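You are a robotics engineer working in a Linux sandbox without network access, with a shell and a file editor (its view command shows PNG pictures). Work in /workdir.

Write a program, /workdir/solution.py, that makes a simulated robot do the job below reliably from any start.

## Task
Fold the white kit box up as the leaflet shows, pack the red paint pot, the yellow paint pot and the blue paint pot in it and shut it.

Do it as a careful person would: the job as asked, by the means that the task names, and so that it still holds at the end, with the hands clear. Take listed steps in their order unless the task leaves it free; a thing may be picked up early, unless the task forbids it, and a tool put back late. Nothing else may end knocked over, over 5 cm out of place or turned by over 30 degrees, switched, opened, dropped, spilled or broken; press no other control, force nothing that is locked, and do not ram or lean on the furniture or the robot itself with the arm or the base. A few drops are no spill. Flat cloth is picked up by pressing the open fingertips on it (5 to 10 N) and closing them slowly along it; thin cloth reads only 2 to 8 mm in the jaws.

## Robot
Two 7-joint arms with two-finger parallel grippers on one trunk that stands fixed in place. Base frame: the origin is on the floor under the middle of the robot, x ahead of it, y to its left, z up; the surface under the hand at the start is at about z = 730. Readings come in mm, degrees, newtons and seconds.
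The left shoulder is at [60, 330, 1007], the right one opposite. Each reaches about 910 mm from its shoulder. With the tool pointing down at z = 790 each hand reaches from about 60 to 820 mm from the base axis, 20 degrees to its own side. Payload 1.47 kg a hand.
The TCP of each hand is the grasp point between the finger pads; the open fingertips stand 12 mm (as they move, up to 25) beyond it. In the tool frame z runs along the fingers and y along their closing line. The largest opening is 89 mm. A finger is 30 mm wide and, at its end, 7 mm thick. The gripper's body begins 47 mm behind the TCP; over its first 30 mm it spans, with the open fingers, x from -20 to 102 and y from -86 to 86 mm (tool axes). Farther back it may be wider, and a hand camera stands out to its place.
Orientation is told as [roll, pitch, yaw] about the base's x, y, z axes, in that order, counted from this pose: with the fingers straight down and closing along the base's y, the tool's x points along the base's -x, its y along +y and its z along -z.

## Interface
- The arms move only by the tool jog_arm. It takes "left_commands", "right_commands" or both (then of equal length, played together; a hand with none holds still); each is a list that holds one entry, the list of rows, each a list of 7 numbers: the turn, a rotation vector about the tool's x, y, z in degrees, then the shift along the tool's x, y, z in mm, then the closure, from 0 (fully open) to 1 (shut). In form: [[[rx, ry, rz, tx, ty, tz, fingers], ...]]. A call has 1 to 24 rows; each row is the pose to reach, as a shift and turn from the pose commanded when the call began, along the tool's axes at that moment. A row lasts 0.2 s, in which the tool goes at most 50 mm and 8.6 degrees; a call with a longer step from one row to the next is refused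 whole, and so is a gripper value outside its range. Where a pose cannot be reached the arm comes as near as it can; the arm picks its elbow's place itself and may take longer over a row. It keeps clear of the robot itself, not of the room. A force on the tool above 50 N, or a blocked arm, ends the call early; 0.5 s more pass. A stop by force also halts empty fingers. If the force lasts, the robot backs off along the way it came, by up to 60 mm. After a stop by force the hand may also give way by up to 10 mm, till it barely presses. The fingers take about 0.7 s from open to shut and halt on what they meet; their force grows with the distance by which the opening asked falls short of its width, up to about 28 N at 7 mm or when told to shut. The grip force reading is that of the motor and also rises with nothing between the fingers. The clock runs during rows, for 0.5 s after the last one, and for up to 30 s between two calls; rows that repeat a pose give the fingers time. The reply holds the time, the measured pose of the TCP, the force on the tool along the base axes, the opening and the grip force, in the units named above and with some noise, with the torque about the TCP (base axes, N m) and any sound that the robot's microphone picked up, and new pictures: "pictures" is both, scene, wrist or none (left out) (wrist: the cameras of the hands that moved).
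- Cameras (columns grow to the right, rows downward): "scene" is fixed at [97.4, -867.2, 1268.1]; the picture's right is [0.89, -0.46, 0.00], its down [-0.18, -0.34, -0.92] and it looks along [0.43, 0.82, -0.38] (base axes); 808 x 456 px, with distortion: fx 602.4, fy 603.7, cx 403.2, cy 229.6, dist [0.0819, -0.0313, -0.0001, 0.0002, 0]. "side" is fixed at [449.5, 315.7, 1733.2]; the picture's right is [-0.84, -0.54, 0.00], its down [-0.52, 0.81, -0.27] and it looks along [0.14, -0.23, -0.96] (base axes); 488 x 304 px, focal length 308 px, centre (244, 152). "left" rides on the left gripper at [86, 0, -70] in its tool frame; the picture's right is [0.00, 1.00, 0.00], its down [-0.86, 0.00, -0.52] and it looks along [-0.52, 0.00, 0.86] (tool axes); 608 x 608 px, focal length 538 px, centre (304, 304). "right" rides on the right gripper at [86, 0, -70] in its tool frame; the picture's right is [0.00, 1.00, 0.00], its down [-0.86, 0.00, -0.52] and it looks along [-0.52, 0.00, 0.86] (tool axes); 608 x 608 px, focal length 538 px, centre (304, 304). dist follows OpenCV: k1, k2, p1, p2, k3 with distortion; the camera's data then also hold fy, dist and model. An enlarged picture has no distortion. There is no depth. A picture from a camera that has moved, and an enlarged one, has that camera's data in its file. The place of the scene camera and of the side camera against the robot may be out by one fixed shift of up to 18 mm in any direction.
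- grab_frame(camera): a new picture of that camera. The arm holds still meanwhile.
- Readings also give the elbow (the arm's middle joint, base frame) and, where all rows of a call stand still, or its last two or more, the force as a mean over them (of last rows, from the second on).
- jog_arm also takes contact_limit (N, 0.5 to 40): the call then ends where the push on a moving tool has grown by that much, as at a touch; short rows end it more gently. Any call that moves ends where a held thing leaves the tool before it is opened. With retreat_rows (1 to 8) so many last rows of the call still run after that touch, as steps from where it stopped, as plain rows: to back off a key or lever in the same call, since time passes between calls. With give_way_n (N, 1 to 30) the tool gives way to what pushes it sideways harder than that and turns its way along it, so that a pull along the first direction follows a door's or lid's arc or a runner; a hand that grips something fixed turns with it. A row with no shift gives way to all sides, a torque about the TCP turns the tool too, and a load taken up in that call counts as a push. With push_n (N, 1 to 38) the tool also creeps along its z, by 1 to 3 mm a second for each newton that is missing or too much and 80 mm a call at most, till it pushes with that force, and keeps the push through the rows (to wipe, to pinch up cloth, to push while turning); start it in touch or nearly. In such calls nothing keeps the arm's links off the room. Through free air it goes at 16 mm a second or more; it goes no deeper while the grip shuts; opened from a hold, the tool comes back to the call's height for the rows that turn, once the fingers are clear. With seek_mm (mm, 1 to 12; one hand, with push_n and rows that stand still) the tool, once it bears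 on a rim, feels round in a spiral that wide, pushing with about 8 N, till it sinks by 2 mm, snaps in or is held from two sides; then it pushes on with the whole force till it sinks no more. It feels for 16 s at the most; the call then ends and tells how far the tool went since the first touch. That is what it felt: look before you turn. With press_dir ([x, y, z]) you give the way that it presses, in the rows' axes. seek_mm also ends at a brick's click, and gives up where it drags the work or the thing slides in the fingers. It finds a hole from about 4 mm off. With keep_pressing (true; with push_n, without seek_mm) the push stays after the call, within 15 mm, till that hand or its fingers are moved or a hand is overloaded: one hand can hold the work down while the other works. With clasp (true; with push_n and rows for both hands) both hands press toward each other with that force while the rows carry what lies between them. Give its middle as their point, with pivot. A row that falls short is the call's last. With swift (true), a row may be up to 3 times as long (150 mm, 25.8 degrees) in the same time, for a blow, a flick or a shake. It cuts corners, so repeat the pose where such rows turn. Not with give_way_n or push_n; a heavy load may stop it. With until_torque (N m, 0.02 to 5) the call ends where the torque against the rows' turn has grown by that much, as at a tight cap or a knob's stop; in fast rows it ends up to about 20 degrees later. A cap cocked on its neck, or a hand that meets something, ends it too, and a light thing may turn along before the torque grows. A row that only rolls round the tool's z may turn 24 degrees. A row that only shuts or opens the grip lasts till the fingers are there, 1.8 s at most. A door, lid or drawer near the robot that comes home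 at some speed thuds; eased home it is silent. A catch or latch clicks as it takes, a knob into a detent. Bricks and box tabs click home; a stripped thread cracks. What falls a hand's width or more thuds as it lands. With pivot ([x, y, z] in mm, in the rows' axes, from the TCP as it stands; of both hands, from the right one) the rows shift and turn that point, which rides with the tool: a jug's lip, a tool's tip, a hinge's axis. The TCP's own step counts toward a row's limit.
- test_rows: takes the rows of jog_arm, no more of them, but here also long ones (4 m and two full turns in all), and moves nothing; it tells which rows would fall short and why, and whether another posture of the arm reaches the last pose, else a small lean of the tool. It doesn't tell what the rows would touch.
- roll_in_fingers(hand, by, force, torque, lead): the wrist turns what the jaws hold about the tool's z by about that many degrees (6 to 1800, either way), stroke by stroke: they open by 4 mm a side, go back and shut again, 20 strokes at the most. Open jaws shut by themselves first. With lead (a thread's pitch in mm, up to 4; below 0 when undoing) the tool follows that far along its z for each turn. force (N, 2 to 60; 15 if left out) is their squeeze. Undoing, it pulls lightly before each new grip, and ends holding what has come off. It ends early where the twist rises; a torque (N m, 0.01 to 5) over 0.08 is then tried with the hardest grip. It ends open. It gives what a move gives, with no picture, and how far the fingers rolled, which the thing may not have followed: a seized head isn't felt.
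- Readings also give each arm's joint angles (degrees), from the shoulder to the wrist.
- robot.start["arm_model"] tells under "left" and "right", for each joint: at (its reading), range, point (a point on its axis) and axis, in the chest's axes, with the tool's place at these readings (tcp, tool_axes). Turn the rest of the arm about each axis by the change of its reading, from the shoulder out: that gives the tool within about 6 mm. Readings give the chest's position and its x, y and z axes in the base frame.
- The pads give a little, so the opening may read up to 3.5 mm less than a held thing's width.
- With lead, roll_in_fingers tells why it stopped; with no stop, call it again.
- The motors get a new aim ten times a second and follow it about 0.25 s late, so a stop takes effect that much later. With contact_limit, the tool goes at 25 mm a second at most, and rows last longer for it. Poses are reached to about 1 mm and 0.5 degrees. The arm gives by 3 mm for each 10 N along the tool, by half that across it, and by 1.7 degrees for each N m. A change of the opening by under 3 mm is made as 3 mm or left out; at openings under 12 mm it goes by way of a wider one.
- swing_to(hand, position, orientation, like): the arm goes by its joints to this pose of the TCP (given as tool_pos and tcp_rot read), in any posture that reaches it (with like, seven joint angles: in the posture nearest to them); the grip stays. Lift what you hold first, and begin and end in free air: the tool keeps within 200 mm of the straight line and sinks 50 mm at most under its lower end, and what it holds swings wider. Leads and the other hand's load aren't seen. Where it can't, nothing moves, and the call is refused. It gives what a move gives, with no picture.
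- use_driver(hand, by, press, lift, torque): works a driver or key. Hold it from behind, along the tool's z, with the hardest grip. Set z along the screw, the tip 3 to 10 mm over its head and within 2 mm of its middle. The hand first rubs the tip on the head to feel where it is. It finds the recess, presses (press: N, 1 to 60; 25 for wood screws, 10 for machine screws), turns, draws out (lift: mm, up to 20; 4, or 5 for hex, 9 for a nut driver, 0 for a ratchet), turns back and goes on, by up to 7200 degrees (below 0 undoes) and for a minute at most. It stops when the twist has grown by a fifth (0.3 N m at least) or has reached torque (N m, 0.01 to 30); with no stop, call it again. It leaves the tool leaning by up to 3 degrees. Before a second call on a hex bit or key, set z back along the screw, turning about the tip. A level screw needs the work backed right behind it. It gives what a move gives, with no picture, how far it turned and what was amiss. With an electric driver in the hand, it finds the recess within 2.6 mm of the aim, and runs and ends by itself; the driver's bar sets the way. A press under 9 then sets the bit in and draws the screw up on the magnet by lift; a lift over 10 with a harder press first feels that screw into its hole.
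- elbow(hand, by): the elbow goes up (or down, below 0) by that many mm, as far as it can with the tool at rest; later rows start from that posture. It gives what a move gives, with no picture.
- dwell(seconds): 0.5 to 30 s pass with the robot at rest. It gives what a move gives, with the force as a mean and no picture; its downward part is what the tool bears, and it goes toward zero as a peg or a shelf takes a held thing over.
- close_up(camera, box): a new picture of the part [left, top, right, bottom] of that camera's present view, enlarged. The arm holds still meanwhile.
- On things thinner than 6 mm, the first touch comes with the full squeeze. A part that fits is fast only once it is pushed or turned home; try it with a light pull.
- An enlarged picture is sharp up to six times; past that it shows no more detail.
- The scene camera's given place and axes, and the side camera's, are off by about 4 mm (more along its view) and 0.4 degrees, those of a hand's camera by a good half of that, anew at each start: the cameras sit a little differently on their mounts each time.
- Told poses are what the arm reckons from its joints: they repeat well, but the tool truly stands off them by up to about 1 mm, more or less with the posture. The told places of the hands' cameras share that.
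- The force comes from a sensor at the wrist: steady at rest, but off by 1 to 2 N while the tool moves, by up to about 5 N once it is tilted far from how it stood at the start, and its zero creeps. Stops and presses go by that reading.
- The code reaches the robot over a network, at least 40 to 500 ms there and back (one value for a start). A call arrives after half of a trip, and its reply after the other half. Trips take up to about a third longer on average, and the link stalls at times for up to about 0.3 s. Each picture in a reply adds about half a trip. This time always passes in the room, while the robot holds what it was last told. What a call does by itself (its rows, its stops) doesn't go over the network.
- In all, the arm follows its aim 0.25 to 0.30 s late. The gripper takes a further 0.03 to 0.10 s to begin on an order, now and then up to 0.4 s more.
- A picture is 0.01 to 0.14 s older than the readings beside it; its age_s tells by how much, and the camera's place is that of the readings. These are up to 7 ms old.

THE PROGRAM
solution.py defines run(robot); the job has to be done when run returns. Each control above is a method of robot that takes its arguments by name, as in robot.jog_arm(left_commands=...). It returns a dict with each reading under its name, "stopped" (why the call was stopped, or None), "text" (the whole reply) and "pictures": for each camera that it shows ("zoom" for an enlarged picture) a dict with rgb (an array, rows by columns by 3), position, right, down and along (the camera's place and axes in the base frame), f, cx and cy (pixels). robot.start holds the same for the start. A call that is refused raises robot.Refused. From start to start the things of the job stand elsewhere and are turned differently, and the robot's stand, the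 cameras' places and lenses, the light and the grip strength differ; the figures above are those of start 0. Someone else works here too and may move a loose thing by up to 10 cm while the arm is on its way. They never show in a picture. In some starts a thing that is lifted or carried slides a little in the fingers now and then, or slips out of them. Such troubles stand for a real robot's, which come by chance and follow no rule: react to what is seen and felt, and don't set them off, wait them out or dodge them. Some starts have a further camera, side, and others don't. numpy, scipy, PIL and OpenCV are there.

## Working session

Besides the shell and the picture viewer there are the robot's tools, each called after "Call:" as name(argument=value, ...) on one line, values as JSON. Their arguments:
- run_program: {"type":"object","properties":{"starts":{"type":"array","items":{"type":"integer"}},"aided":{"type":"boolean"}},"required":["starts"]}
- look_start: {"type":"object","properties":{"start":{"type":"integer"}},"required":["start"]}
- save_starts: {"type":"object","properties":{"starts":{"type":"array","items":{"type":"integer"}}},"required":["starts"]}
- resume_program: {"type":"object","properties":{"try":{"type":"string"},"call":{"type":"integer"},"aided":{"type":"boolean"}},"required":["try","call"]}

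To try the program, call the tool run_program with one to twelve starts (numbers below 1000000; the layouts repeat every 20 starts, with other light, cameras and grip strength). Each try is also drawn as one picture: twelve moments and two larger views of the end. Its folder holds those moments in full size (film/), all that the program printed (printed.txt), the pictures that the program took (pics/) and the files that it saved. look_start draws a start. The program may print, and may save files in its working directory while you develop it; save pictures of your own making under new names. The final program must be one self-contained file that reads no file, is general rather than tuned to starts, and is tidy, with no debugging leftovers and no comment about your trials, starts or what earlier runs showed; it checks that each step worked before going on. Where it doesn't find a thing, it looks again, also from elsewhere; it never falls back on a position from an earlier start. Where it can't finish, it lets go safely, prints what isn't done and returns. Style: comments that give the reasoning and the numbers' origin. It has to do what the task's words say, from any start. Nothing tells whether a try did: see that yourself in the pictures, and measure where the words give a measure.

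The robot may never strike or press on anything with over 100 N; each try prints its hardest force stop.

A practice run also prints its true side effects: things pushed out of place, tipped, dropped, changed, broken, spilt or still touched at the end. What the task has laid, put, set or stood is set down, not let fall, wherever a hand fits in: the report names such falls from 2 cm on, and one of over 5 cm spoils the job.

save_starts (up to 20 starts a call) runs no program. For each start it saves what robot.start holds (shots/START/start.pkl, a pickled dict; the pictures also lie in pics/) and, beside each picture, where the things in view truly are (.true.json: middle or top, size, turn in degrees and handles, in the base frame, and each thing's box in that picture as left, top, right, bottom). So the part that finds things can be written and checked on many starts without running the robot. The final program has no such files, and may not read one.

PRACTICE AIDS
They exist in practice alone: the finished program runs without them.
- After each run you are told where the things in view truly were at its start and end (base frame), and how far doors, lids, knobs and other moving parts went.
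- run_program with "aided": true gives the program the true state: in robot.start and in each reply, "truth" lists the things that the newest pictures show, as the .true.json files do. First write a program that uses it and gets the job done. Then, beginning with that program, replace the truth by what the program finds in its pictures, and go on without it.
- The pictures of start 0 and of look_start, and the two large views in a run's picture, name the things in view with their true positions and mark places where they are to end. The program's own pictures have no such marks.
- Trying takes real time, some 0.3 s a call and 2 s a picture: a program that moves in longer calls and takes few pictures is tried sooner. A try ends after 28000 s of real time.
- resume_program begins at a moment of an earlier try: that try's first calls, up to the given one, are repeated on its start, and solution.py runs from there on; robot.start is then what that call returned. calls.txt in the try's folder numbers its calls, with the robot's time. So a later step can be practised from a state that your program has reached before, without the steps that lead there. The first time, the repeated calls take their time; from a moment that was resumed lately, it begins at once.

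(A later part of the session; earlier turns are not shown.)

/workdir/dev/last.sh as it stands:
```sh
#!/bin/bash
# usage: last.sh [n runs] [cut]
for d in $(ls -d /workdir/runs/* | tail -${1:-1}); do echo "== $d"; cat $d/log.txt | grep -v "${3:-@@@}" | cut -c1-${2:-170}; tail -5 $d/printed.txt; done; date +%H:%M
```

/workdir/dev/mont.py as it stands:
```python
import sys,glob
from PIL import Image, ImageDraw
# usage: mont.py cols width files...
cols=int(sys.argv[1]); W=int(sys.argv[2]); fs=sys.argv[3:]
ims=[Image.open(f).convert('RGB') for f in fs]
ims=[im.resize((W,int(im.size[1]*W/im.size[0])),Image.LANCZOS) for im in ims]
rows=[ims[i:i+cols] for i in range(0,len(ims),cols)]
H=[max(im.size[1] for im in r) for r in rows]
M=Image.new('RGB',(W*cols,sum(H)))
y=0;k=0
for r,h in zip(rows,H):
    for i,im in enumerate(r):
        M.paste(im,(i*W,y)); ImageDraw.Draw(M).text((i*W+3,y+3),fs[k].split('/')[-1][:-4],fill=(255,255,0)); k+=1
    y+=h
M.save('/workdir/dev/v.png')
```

```bash
/workdir/dev/last.sh 3 170 'press\|lean 0'
```

```text
== /workdir/runs/021_start10
TRUTH  call 0 ([460.0, 92.0, 731.0], 27.0, 0) 
  NOTE right hand out of reach, approached as far as the arm can: row 9 (row 9: joint 7 at its end (1 is at the shoulder); short by 29.0 mm and 2.0 degrees)
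TROUBLE right hand out of reach, approached as far as the arm can: row 9 (row 9: joint 7 at its end (1 is at the shoulder); short by 29.0 mm and 2.0 degrees)
== /workdir/runs/021_start2
TRUTH  call 0 ([459.0, 167.0, 731.0], -9.0, 0) 
   floor 0.1 [-2.1  1.3  6. ]
   load [-2.5  0.5  1.3] [-0.1  0.4]
   load [-13.    2.2   0.5] [-0.2  0.6]
   load [-15.2   3.4   1.9] [-0.4  0.6]
   prised [-14.5   3.4   3.6] [44.  28.3]
   load [-0.6  0.  -0.1] [-1.9  1.3]
   load [-4.6 -0.3  1. ] [-2.   0.9]
   load [-10.3   1.5   2.7] [-2.2  0.6]
   arc [-4.3  0.7 -0.9] [29.2 36.1] -1.5
   folded [-7.1 -0.3  8.4] [-34.2  28.1]
  CLOSE left 17.1 call 27
   pinch 2.9 [-0.1  0.   0. ]
   slid [0.2 0.  0. ]
TRUTH slid call 33 ([374.0, 171.0, 732.0], 0.0, 0) LS=85 LBE=-8 LFE=-8
  CLOSE left 21.8 call 39
  CLOSE left 11.8 call 40
   floor 0.1 [-1.3 -0.2  3.9]
  CLOSE left 23.7 call 42
   load [ 2.8 -0.5  0.2] [-0.8  1.3]
   load [12.8  0.   1.5] [-0.8  1.7]
   load [15.2  0.9  1.8] [-1.   1.8]
   prised [ 0.  -0.1  0. ] [32.8 22.1]
   load [ 4.4 -0.1 -0.1] [-1.6  2.4]
   load [7.8 0.2 0. ] [-1.7  2.3]
   arc [ 0.2 -0.1  0. ] [28.2 33.8] -1.0
   load [ 4.7 -0.3  0. ] [-1.3  2.4]
   load [14.7  0.9  0.5] [-1.3  2. ]
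   load [16.   0.4  1. ] [-1.7  1.5]
   prised [ 0.  -0.1 -0.1] [30.3 21.6]
   load [3.7 0.1 0. ] [-2.3  2.3]
   load [9.5 0.  0.1] [-2.7  3.1]
   arc [10.3  1.7  4.3] [34.3 37.8] -2.0
  CLOSE left 21.5 call 60
   folded [ 4.  -0.6  7.6] [-33.6  29.9]
  CLOSE left 21.5 call 62
TRUTH folded call 66 ([372.0, 172.0, 731.0], 2.0, 0) LS=85 RS=83 LFE=-8 RFE=-1
  CLOSE left -10.1 call 73
   ear [-0.5  0.   0.2] [77.  48.2 30.6]
TRUTH peek call 75 ([370.0, 170.0, 731.0], 3.0, 0) LS=85 RS=70 LBE=-8 LFE=-8 RBE=166 RFE=-1 FW=1
  CLOSE left 0.9 call 76
   ear [0.4 0.2 0.5] [-77.5  47.6  30.5]
TRUTH peek call 80 ([383.0, 155.0, 731.0], -1.0, 0) LS=63 RS=70 LBE=172 LFE=-8 RBE=91 RFE=-1 FW=1
TRUTH ears call 85 ([381.0, 157.0, 732.0], -1.0, 0) LS=68 RS=70 LBE=95 LFE=-8 RBE=91 RFE=-1 FW=1
  CLOSE right -11.6 call 92
   ear [-0.4 -0.3  0.4] [77.9 47.9 30.2]
  CLOSE right -1.6 call 94
   ear [ 1.6  0.2 -2.3] [-77.2  48.1  30.1]
TRUTH ears call 100 ([386.0, 160.0, 731.0], 1.0, 0) LS=61 RS=71 LBE=95 RBE=91 RFE=94
   floor 0.6 [-2.1 -2.   7.1]
   load [-0.4 -4.1  2.2] [-0.5  0.7]
   load [-0.3 -7.9  4.2] [-0.5  0.8]
   front 15 [-0.2 -9.1  1.1] [106.8  27. ]
TRUTH peek call 108 ([386.0, 160.0, 731.0], 1.0, 0) LS=61 RS=71 LBE=95 LFE=-6 RBE=91 RFE=94 FW=6 WT=8 IW=7
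   front 30 [ 0.1 -5.9  2.1] [92.5 53.4]
TRUTH peek call 110 ([386.0, 161.0, 731.0], 1.0, 0) LS=61 RS=71 LBE=95 LFE=-6 RBE=91 RFE=94 FW=12 WT=20 IW=14
   front 50 [-0.2  0.   0.1] [66.8 81.7]
TRUTH peek call 112 ([386.0, 160.0, 731.0], 1.0, 0) LS=61 RS=71 LBE=95 LFE=-6 RBE=91 RFE=94 WT=4 IW=-2
   front 70 [0.2 0.1 0. ] [ 34.8 100.1]
TRUTH peek call 114 ([386.0, 160.0, 731.0], 1.0, 0) LS=61 RS=71 LBE=95 LFE=-6 RBE=91 RFE=94 WT=4 IW=-2
TRUTH peek call 116 ([386.0, 160.0, 731.0], 1.0, 0) LS=61 RS=71 LBE=95 RBE=91 RFE=94 WT=4 IW=-2
== /workdir/runs/021_start6
TRUTH  call 0 ([645.0, 262.0, 731.0], -5.0, 0) 
   lean 2.0
   floor 0.3 [-2.7  0.6  5.1]
   load [-2.  -0.4 -0.1] [-0.1  0.3]
   load [-8.4 -0.4  3.2] [-0.2  0.4]
   load [-13.1   2.7   2.3] [-1.   0.5]
   prised [-11.5   2.7   1.1] [44.7 27.5]
   load [-3.1  0.   0.3] [-1.8  0.8]
   load [-8.3  0.5  1.3] [-1.9  1.7]
   arc [-5.   0.1 -0.2] [31.1 36.6] -1.1
   folded [-6.5  0.4  8.1] [-34.5  28.8]
  CLOSE left 16.8 call 27
   pinch 2.9 [-0.2  0.2  0.2]
   slid [-0.1  0.1  0.4]
  CLOSE left 24.7 call 32
TRUTH slid call 33 ([573.0, 216.0, 732.0], 0.0, 0) LS=84 LBE=-7 LFE=-7
  CLOSE left 24.6 call 34
  CLOSE left 22.8 call 39
  CLOSE left 12.6 call 40
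   floor 0.2 [-0.5  0.7  2.8]
  CLOSE left 24.1 call 42
   load [ 5.   0.3 -0.4] [0. 2.]
   load [13.3  0.7 -0.2] [-0.4  1.9]
   prised [12.1  1.8  2.3] [44.7 28.8]
   load [ 3.8  0.3 -0.3] [-1.1  3. ]
   load [7.9 0.5 0.7] [-1.7  4.4]
   arc [6.  1.9 1.5] [32.9 34.6] -1.0
  CLOSE left 20.7 call 50
   folded [6.7 0.2 5.9] [-32.2  30.5]
  CLOSE left 20.7 call 52
TRUTH folded call 56 ([573.0, 216.0, 731.0], 0.0, 0) LS=84 RS=83 LBE=-7 LFE=-7 RFE=-1
  CLOSE left -10.7 call 63
   ear [-0.6 -0.1 -0.3] [77.1 47.5 30.3]
TRUTH peek call 65 ([568.0, 212.0, 731.0], 3.0, 0) LS=84 RS=69 LBE=-7 LFE=-7 RBE=171 RFE=-1 FW=1
  CLOSE left 1.0 call 66
   ear [1.9 0.2 0.7] [-77.4  48.2  30.6]
TRUTH peek call 70 ([577.0, 209.0, 731.0], 0.0, 0) LS=71 RS=69 LBE=165 LFE=-7 RBE=92 RFE=-1 FW=1
TRUTH ears call 75 ([574.0, 212.0, 732.0], 0.0, 0) LS=71 RS=69 LBE=89 LFE=-7 RBE=92 RFE=-1 FW=1
   lean 18.0
  CLOSE right 17.3 call 82
   ear [-0.7  0.1  0.3] [78.  47.  30.6]
   ear [ 0.3 -0.1  0.1] [-77.4  47.4  30.8]
TRUTH ears call 90 ([575.0, 212.0, 731.0], 0.0, 0) LS=74 RS=72 LBE=89 LFE=95 RBE=92 RFE=91
   floor 0.3 [-1.9 -1.5  4.6]
   load [-1.1 -3.7  1.5] [-0.3  0.6]
   load [-0.4 -6.9  1.8] [-0.4  0.6]
   front 15 [-0.5 -7.4  0.6] [105.8  27.4]
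TRUTH peek call 98 ([575.0, 213.0, 731.0], 0.0, 0) LS=74 RS=72 LBE=89 LFE=95 RBE=92 RFE=91 FW=7 WT=7 IW=6
   front 30 [ 0.6 -6.3  1.4] [92.9 53.5]
TRUTH peek call 100 ([575.0, 213.0, 731.0], 0.0, 0) LS=74 RS=72 LBE=89 LFE=95 RBE=92 RFE=91 FW=15 WT=15 IW=14
   front 50 [-0.1  0.1  0. ] [65.8 81.8]
TRUTH peek call 102 ([575.0, 213.0, 731.0], 0.0, 0) LS=74 RS=72 LBE=89 LFE=95 RBE=92 RFE=91 FW=1 WT=-1 IW=-1
   front 70 [ 0.1 -0.1 -0.2] [ 34. 100.]
TRUTH peek call 104 ([575.0, 213.0, 731.0], 0.0, 0) LS=74 RS=72 LBE=89 LFE=95 RBE=92 RFE=91 FW=1 WT=-1 IW=-1
TRUTH peek call 106 ([575.0, 213.0, 731.0], 0.0, 0) LS=74 RS=72 LBE=89 LFE=95 RBE=92 RFE=91 FW=1 WT=-1 IW=-1
15:12
```

```bash
cd /workdir; cat dev/core.py
```

```text
import numpy as np
from scipy.spatial.transform import Rotation

TABLE = 730.0
CARD = 2.7
UP = np.array([0.0, 0.0, 1.0])
DOWN_POSE = np.diag([-1.0, 1.0, -1.0])
SHOULDER = {"left": np.array([60.0, 330.0, 1007.0]), "right": np.array([60.0, -330.0, 1007.0])}
OTHER = {"left": "right", "right": "left"}
OPENING = 88.9
HALF_WIDE = 15.3
HALF_THICK = 6.0
JOINT_SPRINGS = 1e3 * np.array([2500.0, 1200.0, 750.0, 750.0, 2500.0, 2500.0, 2500.0])


class Trouble(Exception):
    """A step has not worked."""


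def turn(axis, degrees):
    axis = np.asarray(axis, float)
    return Rotation.from_rotvec(axis / np.linalg.norm(axis) * np.radians(degrees)).as_matrix()


def reach_of_tips(width):
    # parallelogram links 55 mm long: 24.5 shut, 12 open
    return 24.7 - 55.0 + np.sqrt(55.0 ** 2 - (width / 2 - 9.3) ** 2) + 0.6


class Hand:
    def __init__(self, bot, name):
        self.bot, self.name = bot, name
        self.sync()
        self.width = float(np.clip(self.read("width"), 0, OPENING))
        self.unpress = None

    def read(self, what):
        return np.array(self.bot.reply[self.name + "_" + what], float)

    def measured(self):
        return self.read("tool_pos"), Rotation.from_euler("xyz", self.read("tcp_rot"), degrees=True).as_matrix() @ DOWN_POSE

    def sync(self):
        self.pos, self.axes = self.measured()

    def tip(self):
        pos, axes = self.measured()
        return pos + axes[:, 2] * reach_of_tips(self.width)

    def force(self):
        return self.read("wrist_force")

    def spread(self, way, step, turn_step=8.0):
        poses, pos, axes, width = [], self.pos, self.axes, self.width
        for tip, to_axes, to_width in way:
            to_pos = tip - to_axes[:, 2] * reach_of_tips(to_width)
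            vector = Rotation.from_matrix(axes.T @ to_axes).as_rotvec()
            count = max(1, int(np.ceil(max(np.linalg.norm(to_pos - pos) / step, np.degrees(np.linalg.norm(vector)) / turn_step))))
            for share in np.arange(1, count + 1) / count:
                poses.append((pos + (to_pos - pos) * share, axes @ Rotation.from_rotvec(vector * share).as_matrix(), width + (to_width - width) * share))
            pos, axes, width = to_pos, to_axes, to_width
        return poses

    def rows(self, poses):
        return [[[*np.degrees(Rotation.from_matrix(self.axes.T @ axes).as_rotvec()).tolist(),
                  *(self.axes.T @ (pos - self.pos)).tolist(), float(np.clip(1 - width / OPENING, 0, 1))]
                 for pos, axes, width in poses]]

    def go(self, way, step=30.0, settle=0, **options):
        poses = self.spread(way, step)
        poses += poses[-1:] * settle
        clearance(self, poses)
        for first in range(0, len(poses), 24):
            part = poses[first:first + 24]
            reply = self.bot.call("jog_arm", **{self.name + "_commands": self.rows(part)}, pictures="none", **options)
            self.pos, self.axes, self.width = part[-1]
            record(self)
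            if reply["stopped"]:
                self.sync()
                if "contact_limit" in options:
                    return True
                raise Trouble(reply["stopped"])
            if "out of reach" in reply["text"]:
                self.sync()
                raise Trouble([l for l in reply["text"].split("\n") if "out of reach" in l][0])
        return False

    def aim(self):
        return self.pos + self.axes[:, 2] * reach_of_tips(self.width)

    def shift(self, by, step=30.0, **options):
        return self.go([(self.aim() + by, self.axes, self.width)], step, **options)

    def give(self):
        """How far the tip yields to a force (mm/N, base axes): each joint is a spring."""
        model = self.bot.robot_model[self.name]
        rotation, offset, lines = np.eye(3), np.zeros(3), []
        for point, axis, at, now in zip(model["point"], model["axis"], model["at"], self.read("joint angles")):
            point, axis = rotation @ point + offset, rotation @ axis
            lines.append((point, axis))
            step = turn(axis, now - at)
            rotation, offset = step @ rotation, step @ (offset - point) + point
        tip = rotation @ (model["tcp"] + np.array(model["tool_axes"][2]) * reach_of_tips(self.width)) + offset
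        levers = np.array([np.cross(axis, tip - point) for point, axis in lines])
        return levers.T @ (levers / JOINT_SPRINGS[:, None]) + self.axes @ np.diag([0.17, 0.17, 0.3]) @ self.axes.T

    def press(self, wanted):
        """From 4 mm above the card."""
        free = self.force()
        self.unpress = self.aim()
        self.shift(-6.5 * UP, 3.5, settle=1)
        for _ in range(7):
            felt = self.force() - free
            missing = wanted - felt
            log("   press", np.round(felt, 1))
            if abs(missing[2]) < 0.12 * wanted[2] + 0.8 and np.hypot(*missing[:2]) < 2.5:
                break
            self.shift(-self.give() @ missing if felt[2] > 1.5 else -2.5 * UP, 5.0, settle=1)

    def lean_to_reach(self, points, axes):
        for lean in np.arange(0.0, 41.0, 2.0):
            leant = turn(np.cross(UP, SHOULDER[self.name] - points[0]), lean) @ axes
            arms = np.array(points) - 271.5 * leant[:, 2] - SHOULDER[self.name]
            along = arms @ leant[:, 2]
            if np.hypot(np.sqrt((arms ** 2).sum(1) - along ** 2) - 76.0, along).max() < 625.0:
                break
        log("   lean", lean)
        return leant

    def release(self, lift=70.0):
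        self.go([(self.unpress, self.axes, self.width), (self.unpress + 8 * UP, self.axes, self.width)], 5.0)
        self.unpress = None
        self.shift(lift * UP)
        self.sync()


class Bot:
    def __init__(self, robot):
        self.robot, self.reply = robot, robot.start
        self.robot_model = robot.start.get("arm_model") or dev_model()
        self.hands = {name: Hand(self, name) for name in SHOULDER}

    def call(self, what, **arguments):
        self.reply = getattr(self.robot, what)(**arguments)
        note(self.reply)
        return self.reply


class Place:
    """Frame on the table; with side=-1 mirrored."""
    def __init__(self, bot, centre, yaw, side=1):
        self.origin = np.array([centre[0], centre[1], TABLE])
        self.side = side
        self.axes = turn(UP, yaw) @ np.diag([1.0, side, 1.0])
        self.worker = bot.hands["left" if side > 0 else "right"]
        self.holder = bot.hands[OTHER[self.worker.name]]

    def point(self, u, v, z):
        return self.origin + self.axes @ np.array([u, v, z], float)

    def local(self, point):
        return self.axes.T @ (point - self.origin)

    def tool(self, yaw=0.0, lean_v=0.0, lean_u=0.0):
        return self.axes @ turn([0, 1, 0], lean_u) @ turn([1, 0, 0], -lean_v) @ turn(UP, yaw) @ DOWN_POSE @ np.diag([1.0, self.side, 1.0])


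def park(place):
    """The worker waits on its own side."""
    hand = place.worker
    here = place.local(hand.aim())
    spot = place.point(-20, 230, 140)
    hand.go([(place.point(here[0], here[1], max(here[2], 95)), hand.axes, 0.0), (spot, hand.lean_to_reach([spot], place.tool(50)), 0.0)], 45)


def hold(place, u, v, newtons, brace=np.zeros(3), lean=35.0):
    hand = place.holder
    axes = hand.lean_to_reach([place.point(u, v, 0), place.point(u, v - 20, 90)], place.tool(-90, -lean))
    low = CARD + HALF_WIDE * abs(axes[2, 0]) + HALF_THICK * abs(axes[2, 1])
    hand.go([(place.point(u, v - 20, 100), axes, 0.0)], 45)
    hand.go([(place.point(u, v, 60), axes, 0.0), (place.point(u, v, low + 4), axes, 0.0)], 20, settle=1)
    hand.press(min(newtons, 29.0 / np.linalg.norm(hand.give() @ UP)) * UP + brace)


class Flap:
    """Works a flat flap."""
    def __init__(self, hand, hinge, out, length, axes):
        self.hand, self.hinge, self.out, self.length = hand, hinge, out, length
        self.across = np.cross(UP, out)
        self.axes = turn(self.across, -2.0) @ turn(out, 1.5) @ axes

    def at(self, a, z, bias=0.0):
        return self.hinge + self.out * (a + HALF_WIDE) + UP * z + bias, self.axes, 0.0

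    def where(self):
        tip = self.hand.tip() - self.hinge
        return tip @ self.out - HALF_WIDE, tip[2]

    def felt(self):
        return self.hand.force() - self.free

    def probe(self):
        a = self.length - 2 * HALF_WIDE - 8
        self.hand.go([self.at(a, 90)], 45)
        self.hand.go([self.at(a, 30), self.at(a, 8)], 20, settle=1)
        self.free = self.hand.force()
        self.hand.go([self.at(a, 0.5)], 4, settle=1)
        self.floor = self.where()[1] - CARD
        log("   floor", self.floor, self.felt())
        self.hand.go([self.at(a, 8), self.at(self.length + 7, 8)], 20)

    def load(self, edge, z, newtons):
        hand = self.hand
        hand.go([self.at(edge + 7, z), self.at(edge - 1.5, z)], 4.0, settle=1)
        for _ in range(7):
            felt = self.felt()
            log("   load", felt, np.array(self.where()) - [self.length, 0])
            missing = newtons - felt @ self.out
            if missing < 1.8:
                return self.where()[0], hand.aim() - hand.tip()
            if felt @ self.out < 2.0:
                hand.shift(-3.0 * self.out, settle=1)
            else:
                hand.shift(-hand.give() @ (1.1 * missing * self.out - (felt @ self.across) * self.across), 3.0, settle=1)
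        raise Trouble("no edge")


def raise_flap(hand, hinge, out, length, axes, angle, radius, seconds, aside=np.zeros(3)):
    flap = Flap(hand, hinge, out, length, axes)
    at = flap.at
    flap.probe()
    floor, edge = flap.floor, length
    for preload in (15, 17, 19):
        flap.hinge = hinge
        edge, bias = flap.load(edge, floor + 0.2, preload)
        give = hand.give()
        hand.go([at(edge - length * (1 - np.cos(t)), floor + length * np.sin(t), bias - give @ (preload * (np.cos(t) - 1) * out + (preload * np.sin(t) - min(15 * t, 5.0)) * UP))
                 for t in np.radians(np.linspace(0, 34, 8)[1:])])
        log("   prised", flap.felt(), np.array(flap.where()))
        hand.go([at(edge + 8, 0.4 * length), at(edge + 8, 5, aside)], 10)
        flap.hinge = hinge + aside
        edge, bias = flap.load(edge - 1, floor + 1, preload - 7)
        begin = np.radians(6)
        shift = edge - length * np.cos(1.6 * begin)
        hand.go([at(shift + length * np.cos(t), floor + 1 + length * (np.sin(t) - np.sin(begin)), bias) for t in np.linspace(begin, np.radians(50), 9)[1:]], settle=1)
        log("   arc", flap.felt(), np.array(flap.where()), shift)
        if flap.felt() @ out > 2.0:
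            break
        hand.go([at(edge + 9, flap.where()[1] + 3), at(edge + 9, 4)], 15)
    else:
        raise Trouble("flap slips")
    half = CARD / 2
    def on(t):
        t = np.radians(t)
        bias = -give @ (3.5 * (np.sin(t) * out - np.cos(t) * UP))
        if t < np.pi / 2:
            return at(shift + length * np.cos(t) + half * np.sin(t), min(radius, length * np.sin(t) - 7), bias)
        return at(shift + radius * np.cos(t) + half * np.sin(t), half + radius * np.sin(t) - half * np.cos(t), bias)
    hand.go([on(t) for t in np.linspace(60, angle, 12)], settle=1)
    log("   folded", flap.felt(), np.array(flap.where()))
    hand.bot.call('dwell', seconds=seconds)
    hand.go([on(t) for t in np.linspace(angle, 70, 6)[1:]] + [at(shift + length * 0.6, 95)], 25)


def fold_side(place, sign):
    out = sign * place.axes[:, 0]
    park(place)
    hold(place, -30 if sign > 0 else 10, -55, 33, -7 * out)
    raise_flap(place.worker, place.point(sign * 96.5, 5, 0), out, 53, place.tool(0), 146, 42, 8, 35 * place.axes[:, 1])
    park(place)
    place.holder.release()


def fold_ear(place, sign, angle, seconds):
    hand = place.worker
    axes = hand.lean_to_reach([place.point(sign * 135, 125, 30), place.point(sign * 75, 40, 30)], place.tool(25))
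    corners = np.array([(x * a, y * b, -h) for a, b, heights in ((HALF_WIDE, HALF_THICK, (0, 20)), (8, 12.5, (8.5, 20)))
                        for h in heights for x in (1, -1) for y in (1, -1)]) @ axes.T
    def on(t, clear=0.0):
        t = np.radians(t)
        along, normal = place.axes @ [-sign * np.sin(t), np.cos(t), 0], place.axes @ [sign * np.cos(t), np.sin(t), 0]
        return place.point(sign * 99.5, 83.2, 30) + 38 * along + normal * (CARD / 2 + clear - (corners @ normal).min()), axes, 0.0
    first = on(-5, 14)[0]
    hand.go([(first + 60 * UP, axes, 0.0), (first, axes, 0.0)], 30)
    free = hand.force()
    hand.go([on(t, -1.0) for t in np.linspace(0, angle, 18)], 25)
    hand.bot.call("dwell", seconds=seconds)
    log("   ear", hand.force() - free, place.local(hand.tip()))
    if PEEK: PEEK(place.point(sign*90,80,30))
    back = [on(t) for t in np.linspace(angle, 80, 6)[1:]]
    hand.go(back + [(back[-1][0] + 60 * UP, axes, 0.0)], 25)


def raise_front(place):
    hand, length = place.worker, 111.5
    flap = Flap(hand, place.point(0, 86.5, 0), place.axes[:, 1], length, place.tool(90))
    at = flap.at
    flap.probe()
    floor = flap.floor
    edge, bias = flap.load(length, floor + 0.2, 8.0)
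    shift = edge - length
    for a, b in ((0, 15), (15, 30), (30, 50), (50, 70)):
        hand.go([at(shift + (length - min(t / 10, 3)) * np.cos(np.radians(t)), floor + (length - min(t / 10, 3)) * np.sin(np.radians(t)), bias * np.cos(np.radians(t)) - UP * 3 * np.sin(np.radians(t)))
                 for t in np.linspace(a, b, 7)[1:]], settle=1)
        log("   front", b, flap.felt(), np.array(flap.where()))
        if PEEK: PEEK(place.point(0,130,40))
    hand.go([at(length, 100), at(length + 15, 130)], 15)
    if PEEK: PEEK(place.point(0,130,40))


def slide(place, spot, axes, to_centre, by_yaw):
    """Pinch a wall and slide the blank."""
    hand = place.worker
    hand.go([(spot + 80 * UP, axes, 40.0)], 45)
    hand.go([(spot, axes, 40.0)], 20)
    hand.go([(spot, axes, 0.0)], 4, settle=4)
    log("   pinch", hand.read("width"), hand.force())
    centre, way = place.origin[:2], []
    count = int((np.linalg.norm(to_centre - centre) + 4.0 * abs(by_yaw)) / 16) + 1
    for share in np.arange(1, count + 1) / count:
        rotation = turn(UP, share * by_yaw)
        way.append((np.append(centre + share * (to_centre - centre), TABLE) + rotation @ (spot - place.origin), rotation @ axes, 0.0))
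    hand.go(way)
    log("   slid", hand.force())
    spot, axes, _ = way[-1]
    hand.go([(spot, axes, 40.0)], 4, settle=3)
    hand.go([(spot + 80 * UP, axes, 40.0)], 30)
```

```bash
cd /workdir; cat dev/dbg.py; cat dev/e.py; cat dev/last.sh; ls dev runs; nproc
```

```text
import sys, numpy as np
np.set_printoptions(suppress=True,precision=1)
sys.path.insert(0,'/workdir/dev')
_log=open('log.txt','w')
def log(*a): print(*[round(float(x),1) if isinstance(x,float) else x for x in a],file=_log,flush=True)
_calls=[0]
def note(r):
    _calls[0]+=1
    for l in r['text'].split('\n'):
        k=l.split(':')[0]
        if not (k in ('time','chest position','chest axes') or k.startswith(('left_','right_')) or 'joints allow' in k or 'as much as was asked' in l or 'of its own' in l): log('  NOTE',l[:200])
SHORT={'left side':'LS','right side':'RS','left back ear':'LBE','left front ear':'LFE','right back ear':'RBE','right front ear':'RFE','back wall':'BW','front wall':'FW','wall top':'WT','inner wall':'IW','lid':'LID','left lid wing':'LW','right lid wing':'RW','lid flap':'LF'}
def truth(r,tag=''):
    T={t['name']:t for t in r.get('truth',[])}
    s=' '.join(f"{v}={T['white kit box '+k]['now']:.0f}" for k,v in SHORT.items() if 'white kit box '+k in T and abs(T['white kit box '+k]['now'])>0.5)
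    bx=T.get('white kit box')
    log('TRUTH',tag,'call',_calls[0],(bx['centre'],bx['yaw'],bx['tilt']) if bx else None,s)
    return T
_cams={}
def zoom(bot,P,tag='',half=130,cam='scene'):
    from vis import project
    if cam not in _cams:
        pics=bot.robot.start.get('pictures') or {}
        _cams[cam]=pics[cam] if cam in pics else bot.robot.grab_frame(camera=cam)['pictures'][cam]
        if cam not in pics: _calls[0]+=1
    c=_cams[cam]
    q=project(c,P); H,W=c['rgb'].shape[:2]; hh=half*H/W
    q=np.clip(q,[half,hh],[W-half,H-hh]); _calls[0]+=1
    return truth(bot.robot.close_up(camera=cam,box=[int(q[0]-half),int(q[1]-hh),int(q[0]+half),int(q[1]+hh)]),tag)
def true_pose(T):
    b=T['white kit box']; c=np.array(b['centre'][:2],float); yaw=b['yaw']
    a,l=T.get('white kit box front wall'),T.get('white kit box lid')
    if a and l and abs(T.get('white kit box back wall',{'now':0})['now'])<1:
        d=np.array(l['pivot'])-np.array(a['pivot']); yaw=np.degrees(np.arctan2(-d[0],d[1]))
    return c,yaw
import pickle
def dev_model(): return pickle.load(open('/workdir/shots/0/start.pkl','rb'))['arm_model']
_rec=open('rec.txt','w')
def record(h):
    print(h.name,*h.aim(),*h.tip(),*h.force(),*h.read('joint angles'),h.width,file=_rec,flush=True)
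PEEK=None
LAY={(642,188):(0,450,215),(494,240):(1,300,150),(459,167):(2,250,170),(551,110):(3,400,120),(626,142):(4,400,120),(480,170):(5,300,185),(645,262):(6,450,215),(541,184):(7,350,170),(495,72):(8,250,125),(519,236):(9,300,185),(460,92):(10,300,100),(514,169):(11,350,175),(476,37):(12,300,80),(438,122):(13,300,100),(524,119):(14,350,100),(594,122):(15,400,100),(511,281):(16,350,280),(600,121):(17,450,100),(546,56):(18,350,80),(550,205):(19,400,150)}
def layout(c): return LAY[min(LAY,key=lambda k:np.hypot(k[0]-c[0],k[1]-c[1]))]
_SPH=np.array([(0,0,10,16),(0,0,-20,20),(0,25,-42,26),(0,-25,-42,26),(0,15,-72,38),(0,-15,-72,38),(-10,0,-105,48),(0,0,-150,48),(0,0,-200,50),(0,0,-247,55),(95,0,-80,30),(70,0,-110,16),(48,0,-130,16)],float)
def clearance(hand,poses):
    o=hand.bot.hands[OTHER[hand.name]]; op,oa=o.measured(); Q=op+_SPH[:,:3]@oa.T
    best=min((np.linalg.norm((p+_SPH[:,:3]@a.T)[:,None]-Q[None],axis=2)-_SPH[:,3][:,None]-_SPH[:,3][None]).min() for p,a,w in poses)
    if best<25: log('  CLOSE',hand.name,best,'call',_calls[0]+1)
def run(robot):
    global PEEK
    bot=Bot(robot)
    c,yaw=true_pose(truth(robot.start))
    n,edge,yc=layout(c)
    try:
        P=Place(bot,c,yaw)
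        park(Place(bot,c,yaw,-1))
        fold_side(P,-1)
        park(Place(bot,c,yaw,-1))
        slide(P,P.point(-98,0,20),P.tool(90),np.array([edge+125.0,yc]),-yaw)
        c,yaw=true_pose(zoom(bot,np.array([edge+125.0,yc,760]),'slid'))
        P=Place(bot,c,yaw)
        fold_side(P,1)
        c,yaw=true_pose(zoom(bot,P.point(0,0,30),'folded'))
        for side in (1,-1):
            P=Place(bot,c,yaw,side)
            park(P)
            hold(P,0,-55,15)
            PEEK=(lambda p: zoom(bot,p,'peek')) if side>0 else None
            for sign in (1,-1):
                fold_ear(P,sign,172,0.5 if side>0 else 3)
            park(P)
            if side>0: P.holder.release()
            c,yaw=true_pose(zoom(bot,P.point(0,0,30),'ears'))
        P=Place(bot,c,yaw,-1)
        PEEK=lambda p: zoom(bot,p,'peek')
        raise_front(P)
    except Trouble as e:
        log('TROUBLE',e)
#!/bin/bash
# usage: last.sh [n runs] [cut]
for d in $(ls -d /workdir/runs/* | tail -${1:-1}); do echo "== $d"; cat $d/log.txt | grep -v "${3:-@@@}" | cut -c1-${2:-170}; tail -5 $d/printed.txt; done; date +%H:%M
dev:
__pycache__
core.py
dbg.py
e.py
fitk.py
geo.py
kin.py
last.sh
lib0.py
m_scene0.png
m_scene1.png
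m_side0.png
m_side1.png
mont.py
rec.py
v.png
vis.py

runs:
002_start7
003_start9
004_start9
005_start9
006_start9
007_start13
008_start13
009_start13
010_start13
011_start13
012_start11
013_start11
014_start11
015_start11
015_start13
015_start2
016_start2
017_start13
017_start2
018_start13
018_start2
018_start6
019_start13
019_start2
019_start6
020_start10
020_start2
020_start6
021_start10
021_start2
021_start6
2
```

View /workdir/start0/pics/000_scene.png

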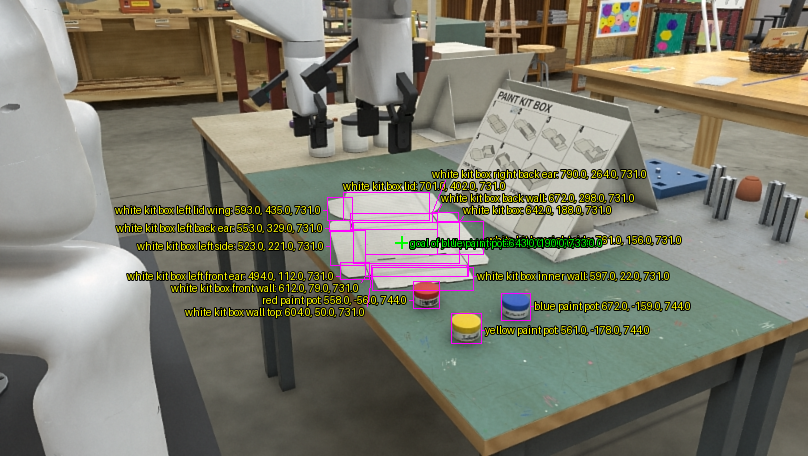

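```bash
cd /workdir; cat runs/021_start6/log.txt | cut -c1-170; ls runs/021_start6 runs/021_start6/pics; cat runs/021_start6/calls.txt | tail -50
```

```text
TRUTH  call 0 ([645.0, 262.0, 731.0], -5.0, 0) 
   lean 0.0
   lean 0.0
   lean 2.0
   press [0.3 0.2 3.2]
   press [ 2.1 -2.  25.7]
   press [ 6.  -0.3 24. ]
   floor 0.3 [-2.7  0.6  5.1]
   load [-2.  -0.4 -0.1] [-0.1  0.3]
   load [-8.4 -0.4  3.2] [-0.2  0.4]
   load [-13.1   2.7   2.3] [-1.   0.5]
   prised [-11.5   2.7   1.1] [44.7 27.5]
   load [-3.1  0.   0.3] [-1.8  0.8]
   load [-8.3  0.5  1.3] [-1.9  1.7]
   arc [-5.   0.1 -0.2] [31.1 36.6] -1.1
   folded [-6.5  0.4  8.1] [-34.5  28.8]
   lean 0.0
   lean 0.0
  CLOSE left 16.8 call 27
   pinch 2.9 [-0.2  0.2  0.2]
   slid [-0.1  0.1  0.4]
  CLOSE left 24.7 call 32
TRUTH slid call 33 ([573.0, 216.0, 732.0], 0.0, 0) LS=84 LBE=-7 LFE=-7
   lean 0.0
  CLOSE left 24.6 call 34
   lean 0.0
   press [-1.1 -1.   4.3]
   press [-6.1 -0.2 28.2]
  CLOSE left 22.8 call 39
  CLOSE left 12.6 call 40
   floor 0.2 [-0.5  0.7  2.8]
  CLOSE left 24.1 call 42
   load [ 5.   0.3 -0.4] [0. 2.]
   load [13.3  0.7 -0.2] [-0.4  1.9]
   prised [12.1  1.8  2.3] [44.7 28.8]
   load [ 3.8  0.3 -0.3] [-1.1  3. ]
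   load [7.9 0.5 0.7] [-1.7  4.4]
   arc [6.  1.9 1.5] [32.9 34.6] -1.0
  CLOSE left 20.7 call 50
   folded [6.7 0.2 5.9] [-32.2  30.5]
  CLOSE left 20.7 call 52
   lean 0.0
TRUTH folded call 56 ([573.0, 216.0, 731.0], 0.0, 0) LS=84 RS=83 LBE=-7 LFE=-7 RFE=-1
   lean 0.0
   lean 0.0
   press [-0.3 -0.1  2.8]
   press [-0.1 -0.4 14.3]
   lean 0.0
  CLOSE left -10.7 call 63
   ear [-0.6 -0.1 -0.3] [77.1 47.5 30.3]
TRUTH peek call 65 ([568.0, 212.0, 731.0], 3.0, 0) LS=84 RS=69 LBE=-7 LFE=-7 RBE=171 RFE=-1 FW=1
  CLOSE left 1.0 call 66
   lean 0.0
   ear [1.9 0.2 0.7] [-77.4  48.2  30.6]
TRUTH peek call 70 ([577.0, 209.0, 731.0], 0.0, 0) LS=71 RS=69 LBE=165 LFE=-7 RBE=92 RFE=-1 FW=1
   lean 0.0
TRUTH ears call 75 ([574.0, 212.0, 732.0], 0.0, 0) LS=71 RS=69 LBE=89 LFE=-7 RBE=92 RFE=-1 FW=1
   lean 0.0
   lean 0.0
   press [-2.4 -0.2  4.9]
   press [-0.2 -0.3 14.7]
   lean 18.0
  CLOSE right 17.3 call 82
   ear [-0.7  0.1  0.3] [78.  47.  30.6]
   lean 0.0
   ear [ 0.3 -0.1  0.1] [-77.4  47.4  30.8]
   lean 0.0
TRUTH ears call 90 ([575.0, 212.0, 731.0], 0.0, 0) LS=74 RS=72 LBE=89 LFE=95 RBE=92 RFE=91
   floor 0.3 [-1.9 -1.5  4.6]
   load [-1.1 -3.7  1.5] [-0.3  0.6]
   load [-0.4 -6.9  1.8] [-0.4  0.6]
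   front 15 [-0.5 -7.4  0.6] [105.8  27.4]
TRUTH peek call 98 ([575.0, 213.0, 731.0], 0.0, 0) LS=74 RS=72 LBE=89 LFE=95 RBE=92 RFE=91 FW=7 WT=7 IW=6
   front 30 [ 0.6 -6.3  1.4] [92.9 53.5]
TRUTH peek call 100 ([575.0, 213.0, 731.0], 0.0, 0) LS=74 RS=72 LBE=89 LFE=95 RBE=92 RFE=91 FW=15 WT=15 IW=14
   front 50 [-0.1  0.1  0. ] [65.8 81.8]
TRUTH peek call 102 ([575.0, 213.0, 731.0], 0.0, 0) LS=74 RS=72 LBE=89 LFE=95 RBE=92 RFE=91 FW=1 WT=-1 IW=-1
   front 70 [ 0.1 -0.1 -0.2] [ 34. 100.]
TRUTH peek call 104 ([575.0, 213.0, 731.0], 0.0, 0) LS=74 RS=72 LBE=89 LFE=95 RBE=92 RFE=91 FW=1 WT=-1 IW=-1
TRUTH peek call 106 ([575.0, 213.0, 731.0], 0.0, 0) LS=74 RS=72 LBE=89 LFE=95 RBE=92 RFE=91 FW=1 WT=-1 IW=-1
runs/021_start6:
calls.txt
film
film.png
log.txt
pics
printed.txt
rec.txt
solution.py

runs/021_start6/pics:
000_left.json
000_left.png
000_right.json
000_right.png
000_scene.json
000_scene.png
000_side.json
000_side.png
043_zoom.json
043_zoom.png
074_zoom.json
074_zoom.png
085_zoom.json
085_zoom.png
091_zoom.json
091_zoom.png
097_zoom.json
097_zoom.png
115_zoom.json
115_zoom.png
124_zoom.json
124_zoom.png
127_zoom.json
127_zoom.png
129_zoom.json
129_zoom.png
131_zoom.json
131_zoom.png
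133_zoom.json
133_zoom.png
57 120.0 s jog_arm
58 121.7 s jog_arm
59 124.5 s jog_arm
60 125.8 s jog_arm
61 127.2 s jog_arm
62 129.6 s jog_arm
63 133.9 s jog_arm
64 134.9 s dwell
65 135.0 s close_up
66 137.5 s jog_arm
67 139.9 s jog_arm
68 144.1 s jog_arm
69 145.2 s dwell
70 145.3 s close_up
71 147.6 s jog_arm
72 149.2 s jog_arm
73 151.0 s jog_arm
74 152.3 s jog_arm
75 152.3 s close_up
76 154.7 s jog_arm
77 156.8 s jog_arm
78 158.8 s jog_arm
79 160.0 s jog_arm
80 161.2 s jog_arm
81 163.8 s jog_arm
82 168.1 s jog_arm
83 171.6 s dwell
84 173.9 s jog_arm
85 176.3 s jog_arm
86 180.7 s jog_arm
87 184.3 s dwell
88 186.5 s jog_arm
89 189.0 s jog_arm
90 189.0 s close_up
91 190.7 s jog_arm
92 192.5 s jog_arm
93 193.8 s jog_arm
94 195.3 s jog_arm
95 197.2 s jog_arm
96 198.4 s jog_arm
97 200.4 s jog_arm
98 200.5 s close_up
99 202.6 s jog_arm
100 202.7 s close_up
101 205.6 s jog_arm
102 205.6 s close_up
103 207.7 s jog_arm
104 207.8 s close_up
105 210.3 s jog_arm
106 210.3 s close_up
```

```bash
cd /workdir; python dev/mont.py 3 600 runs/021_start6/pics/{085,091,115,124,127,129}_zoom.png
```

```text
(no output)
```

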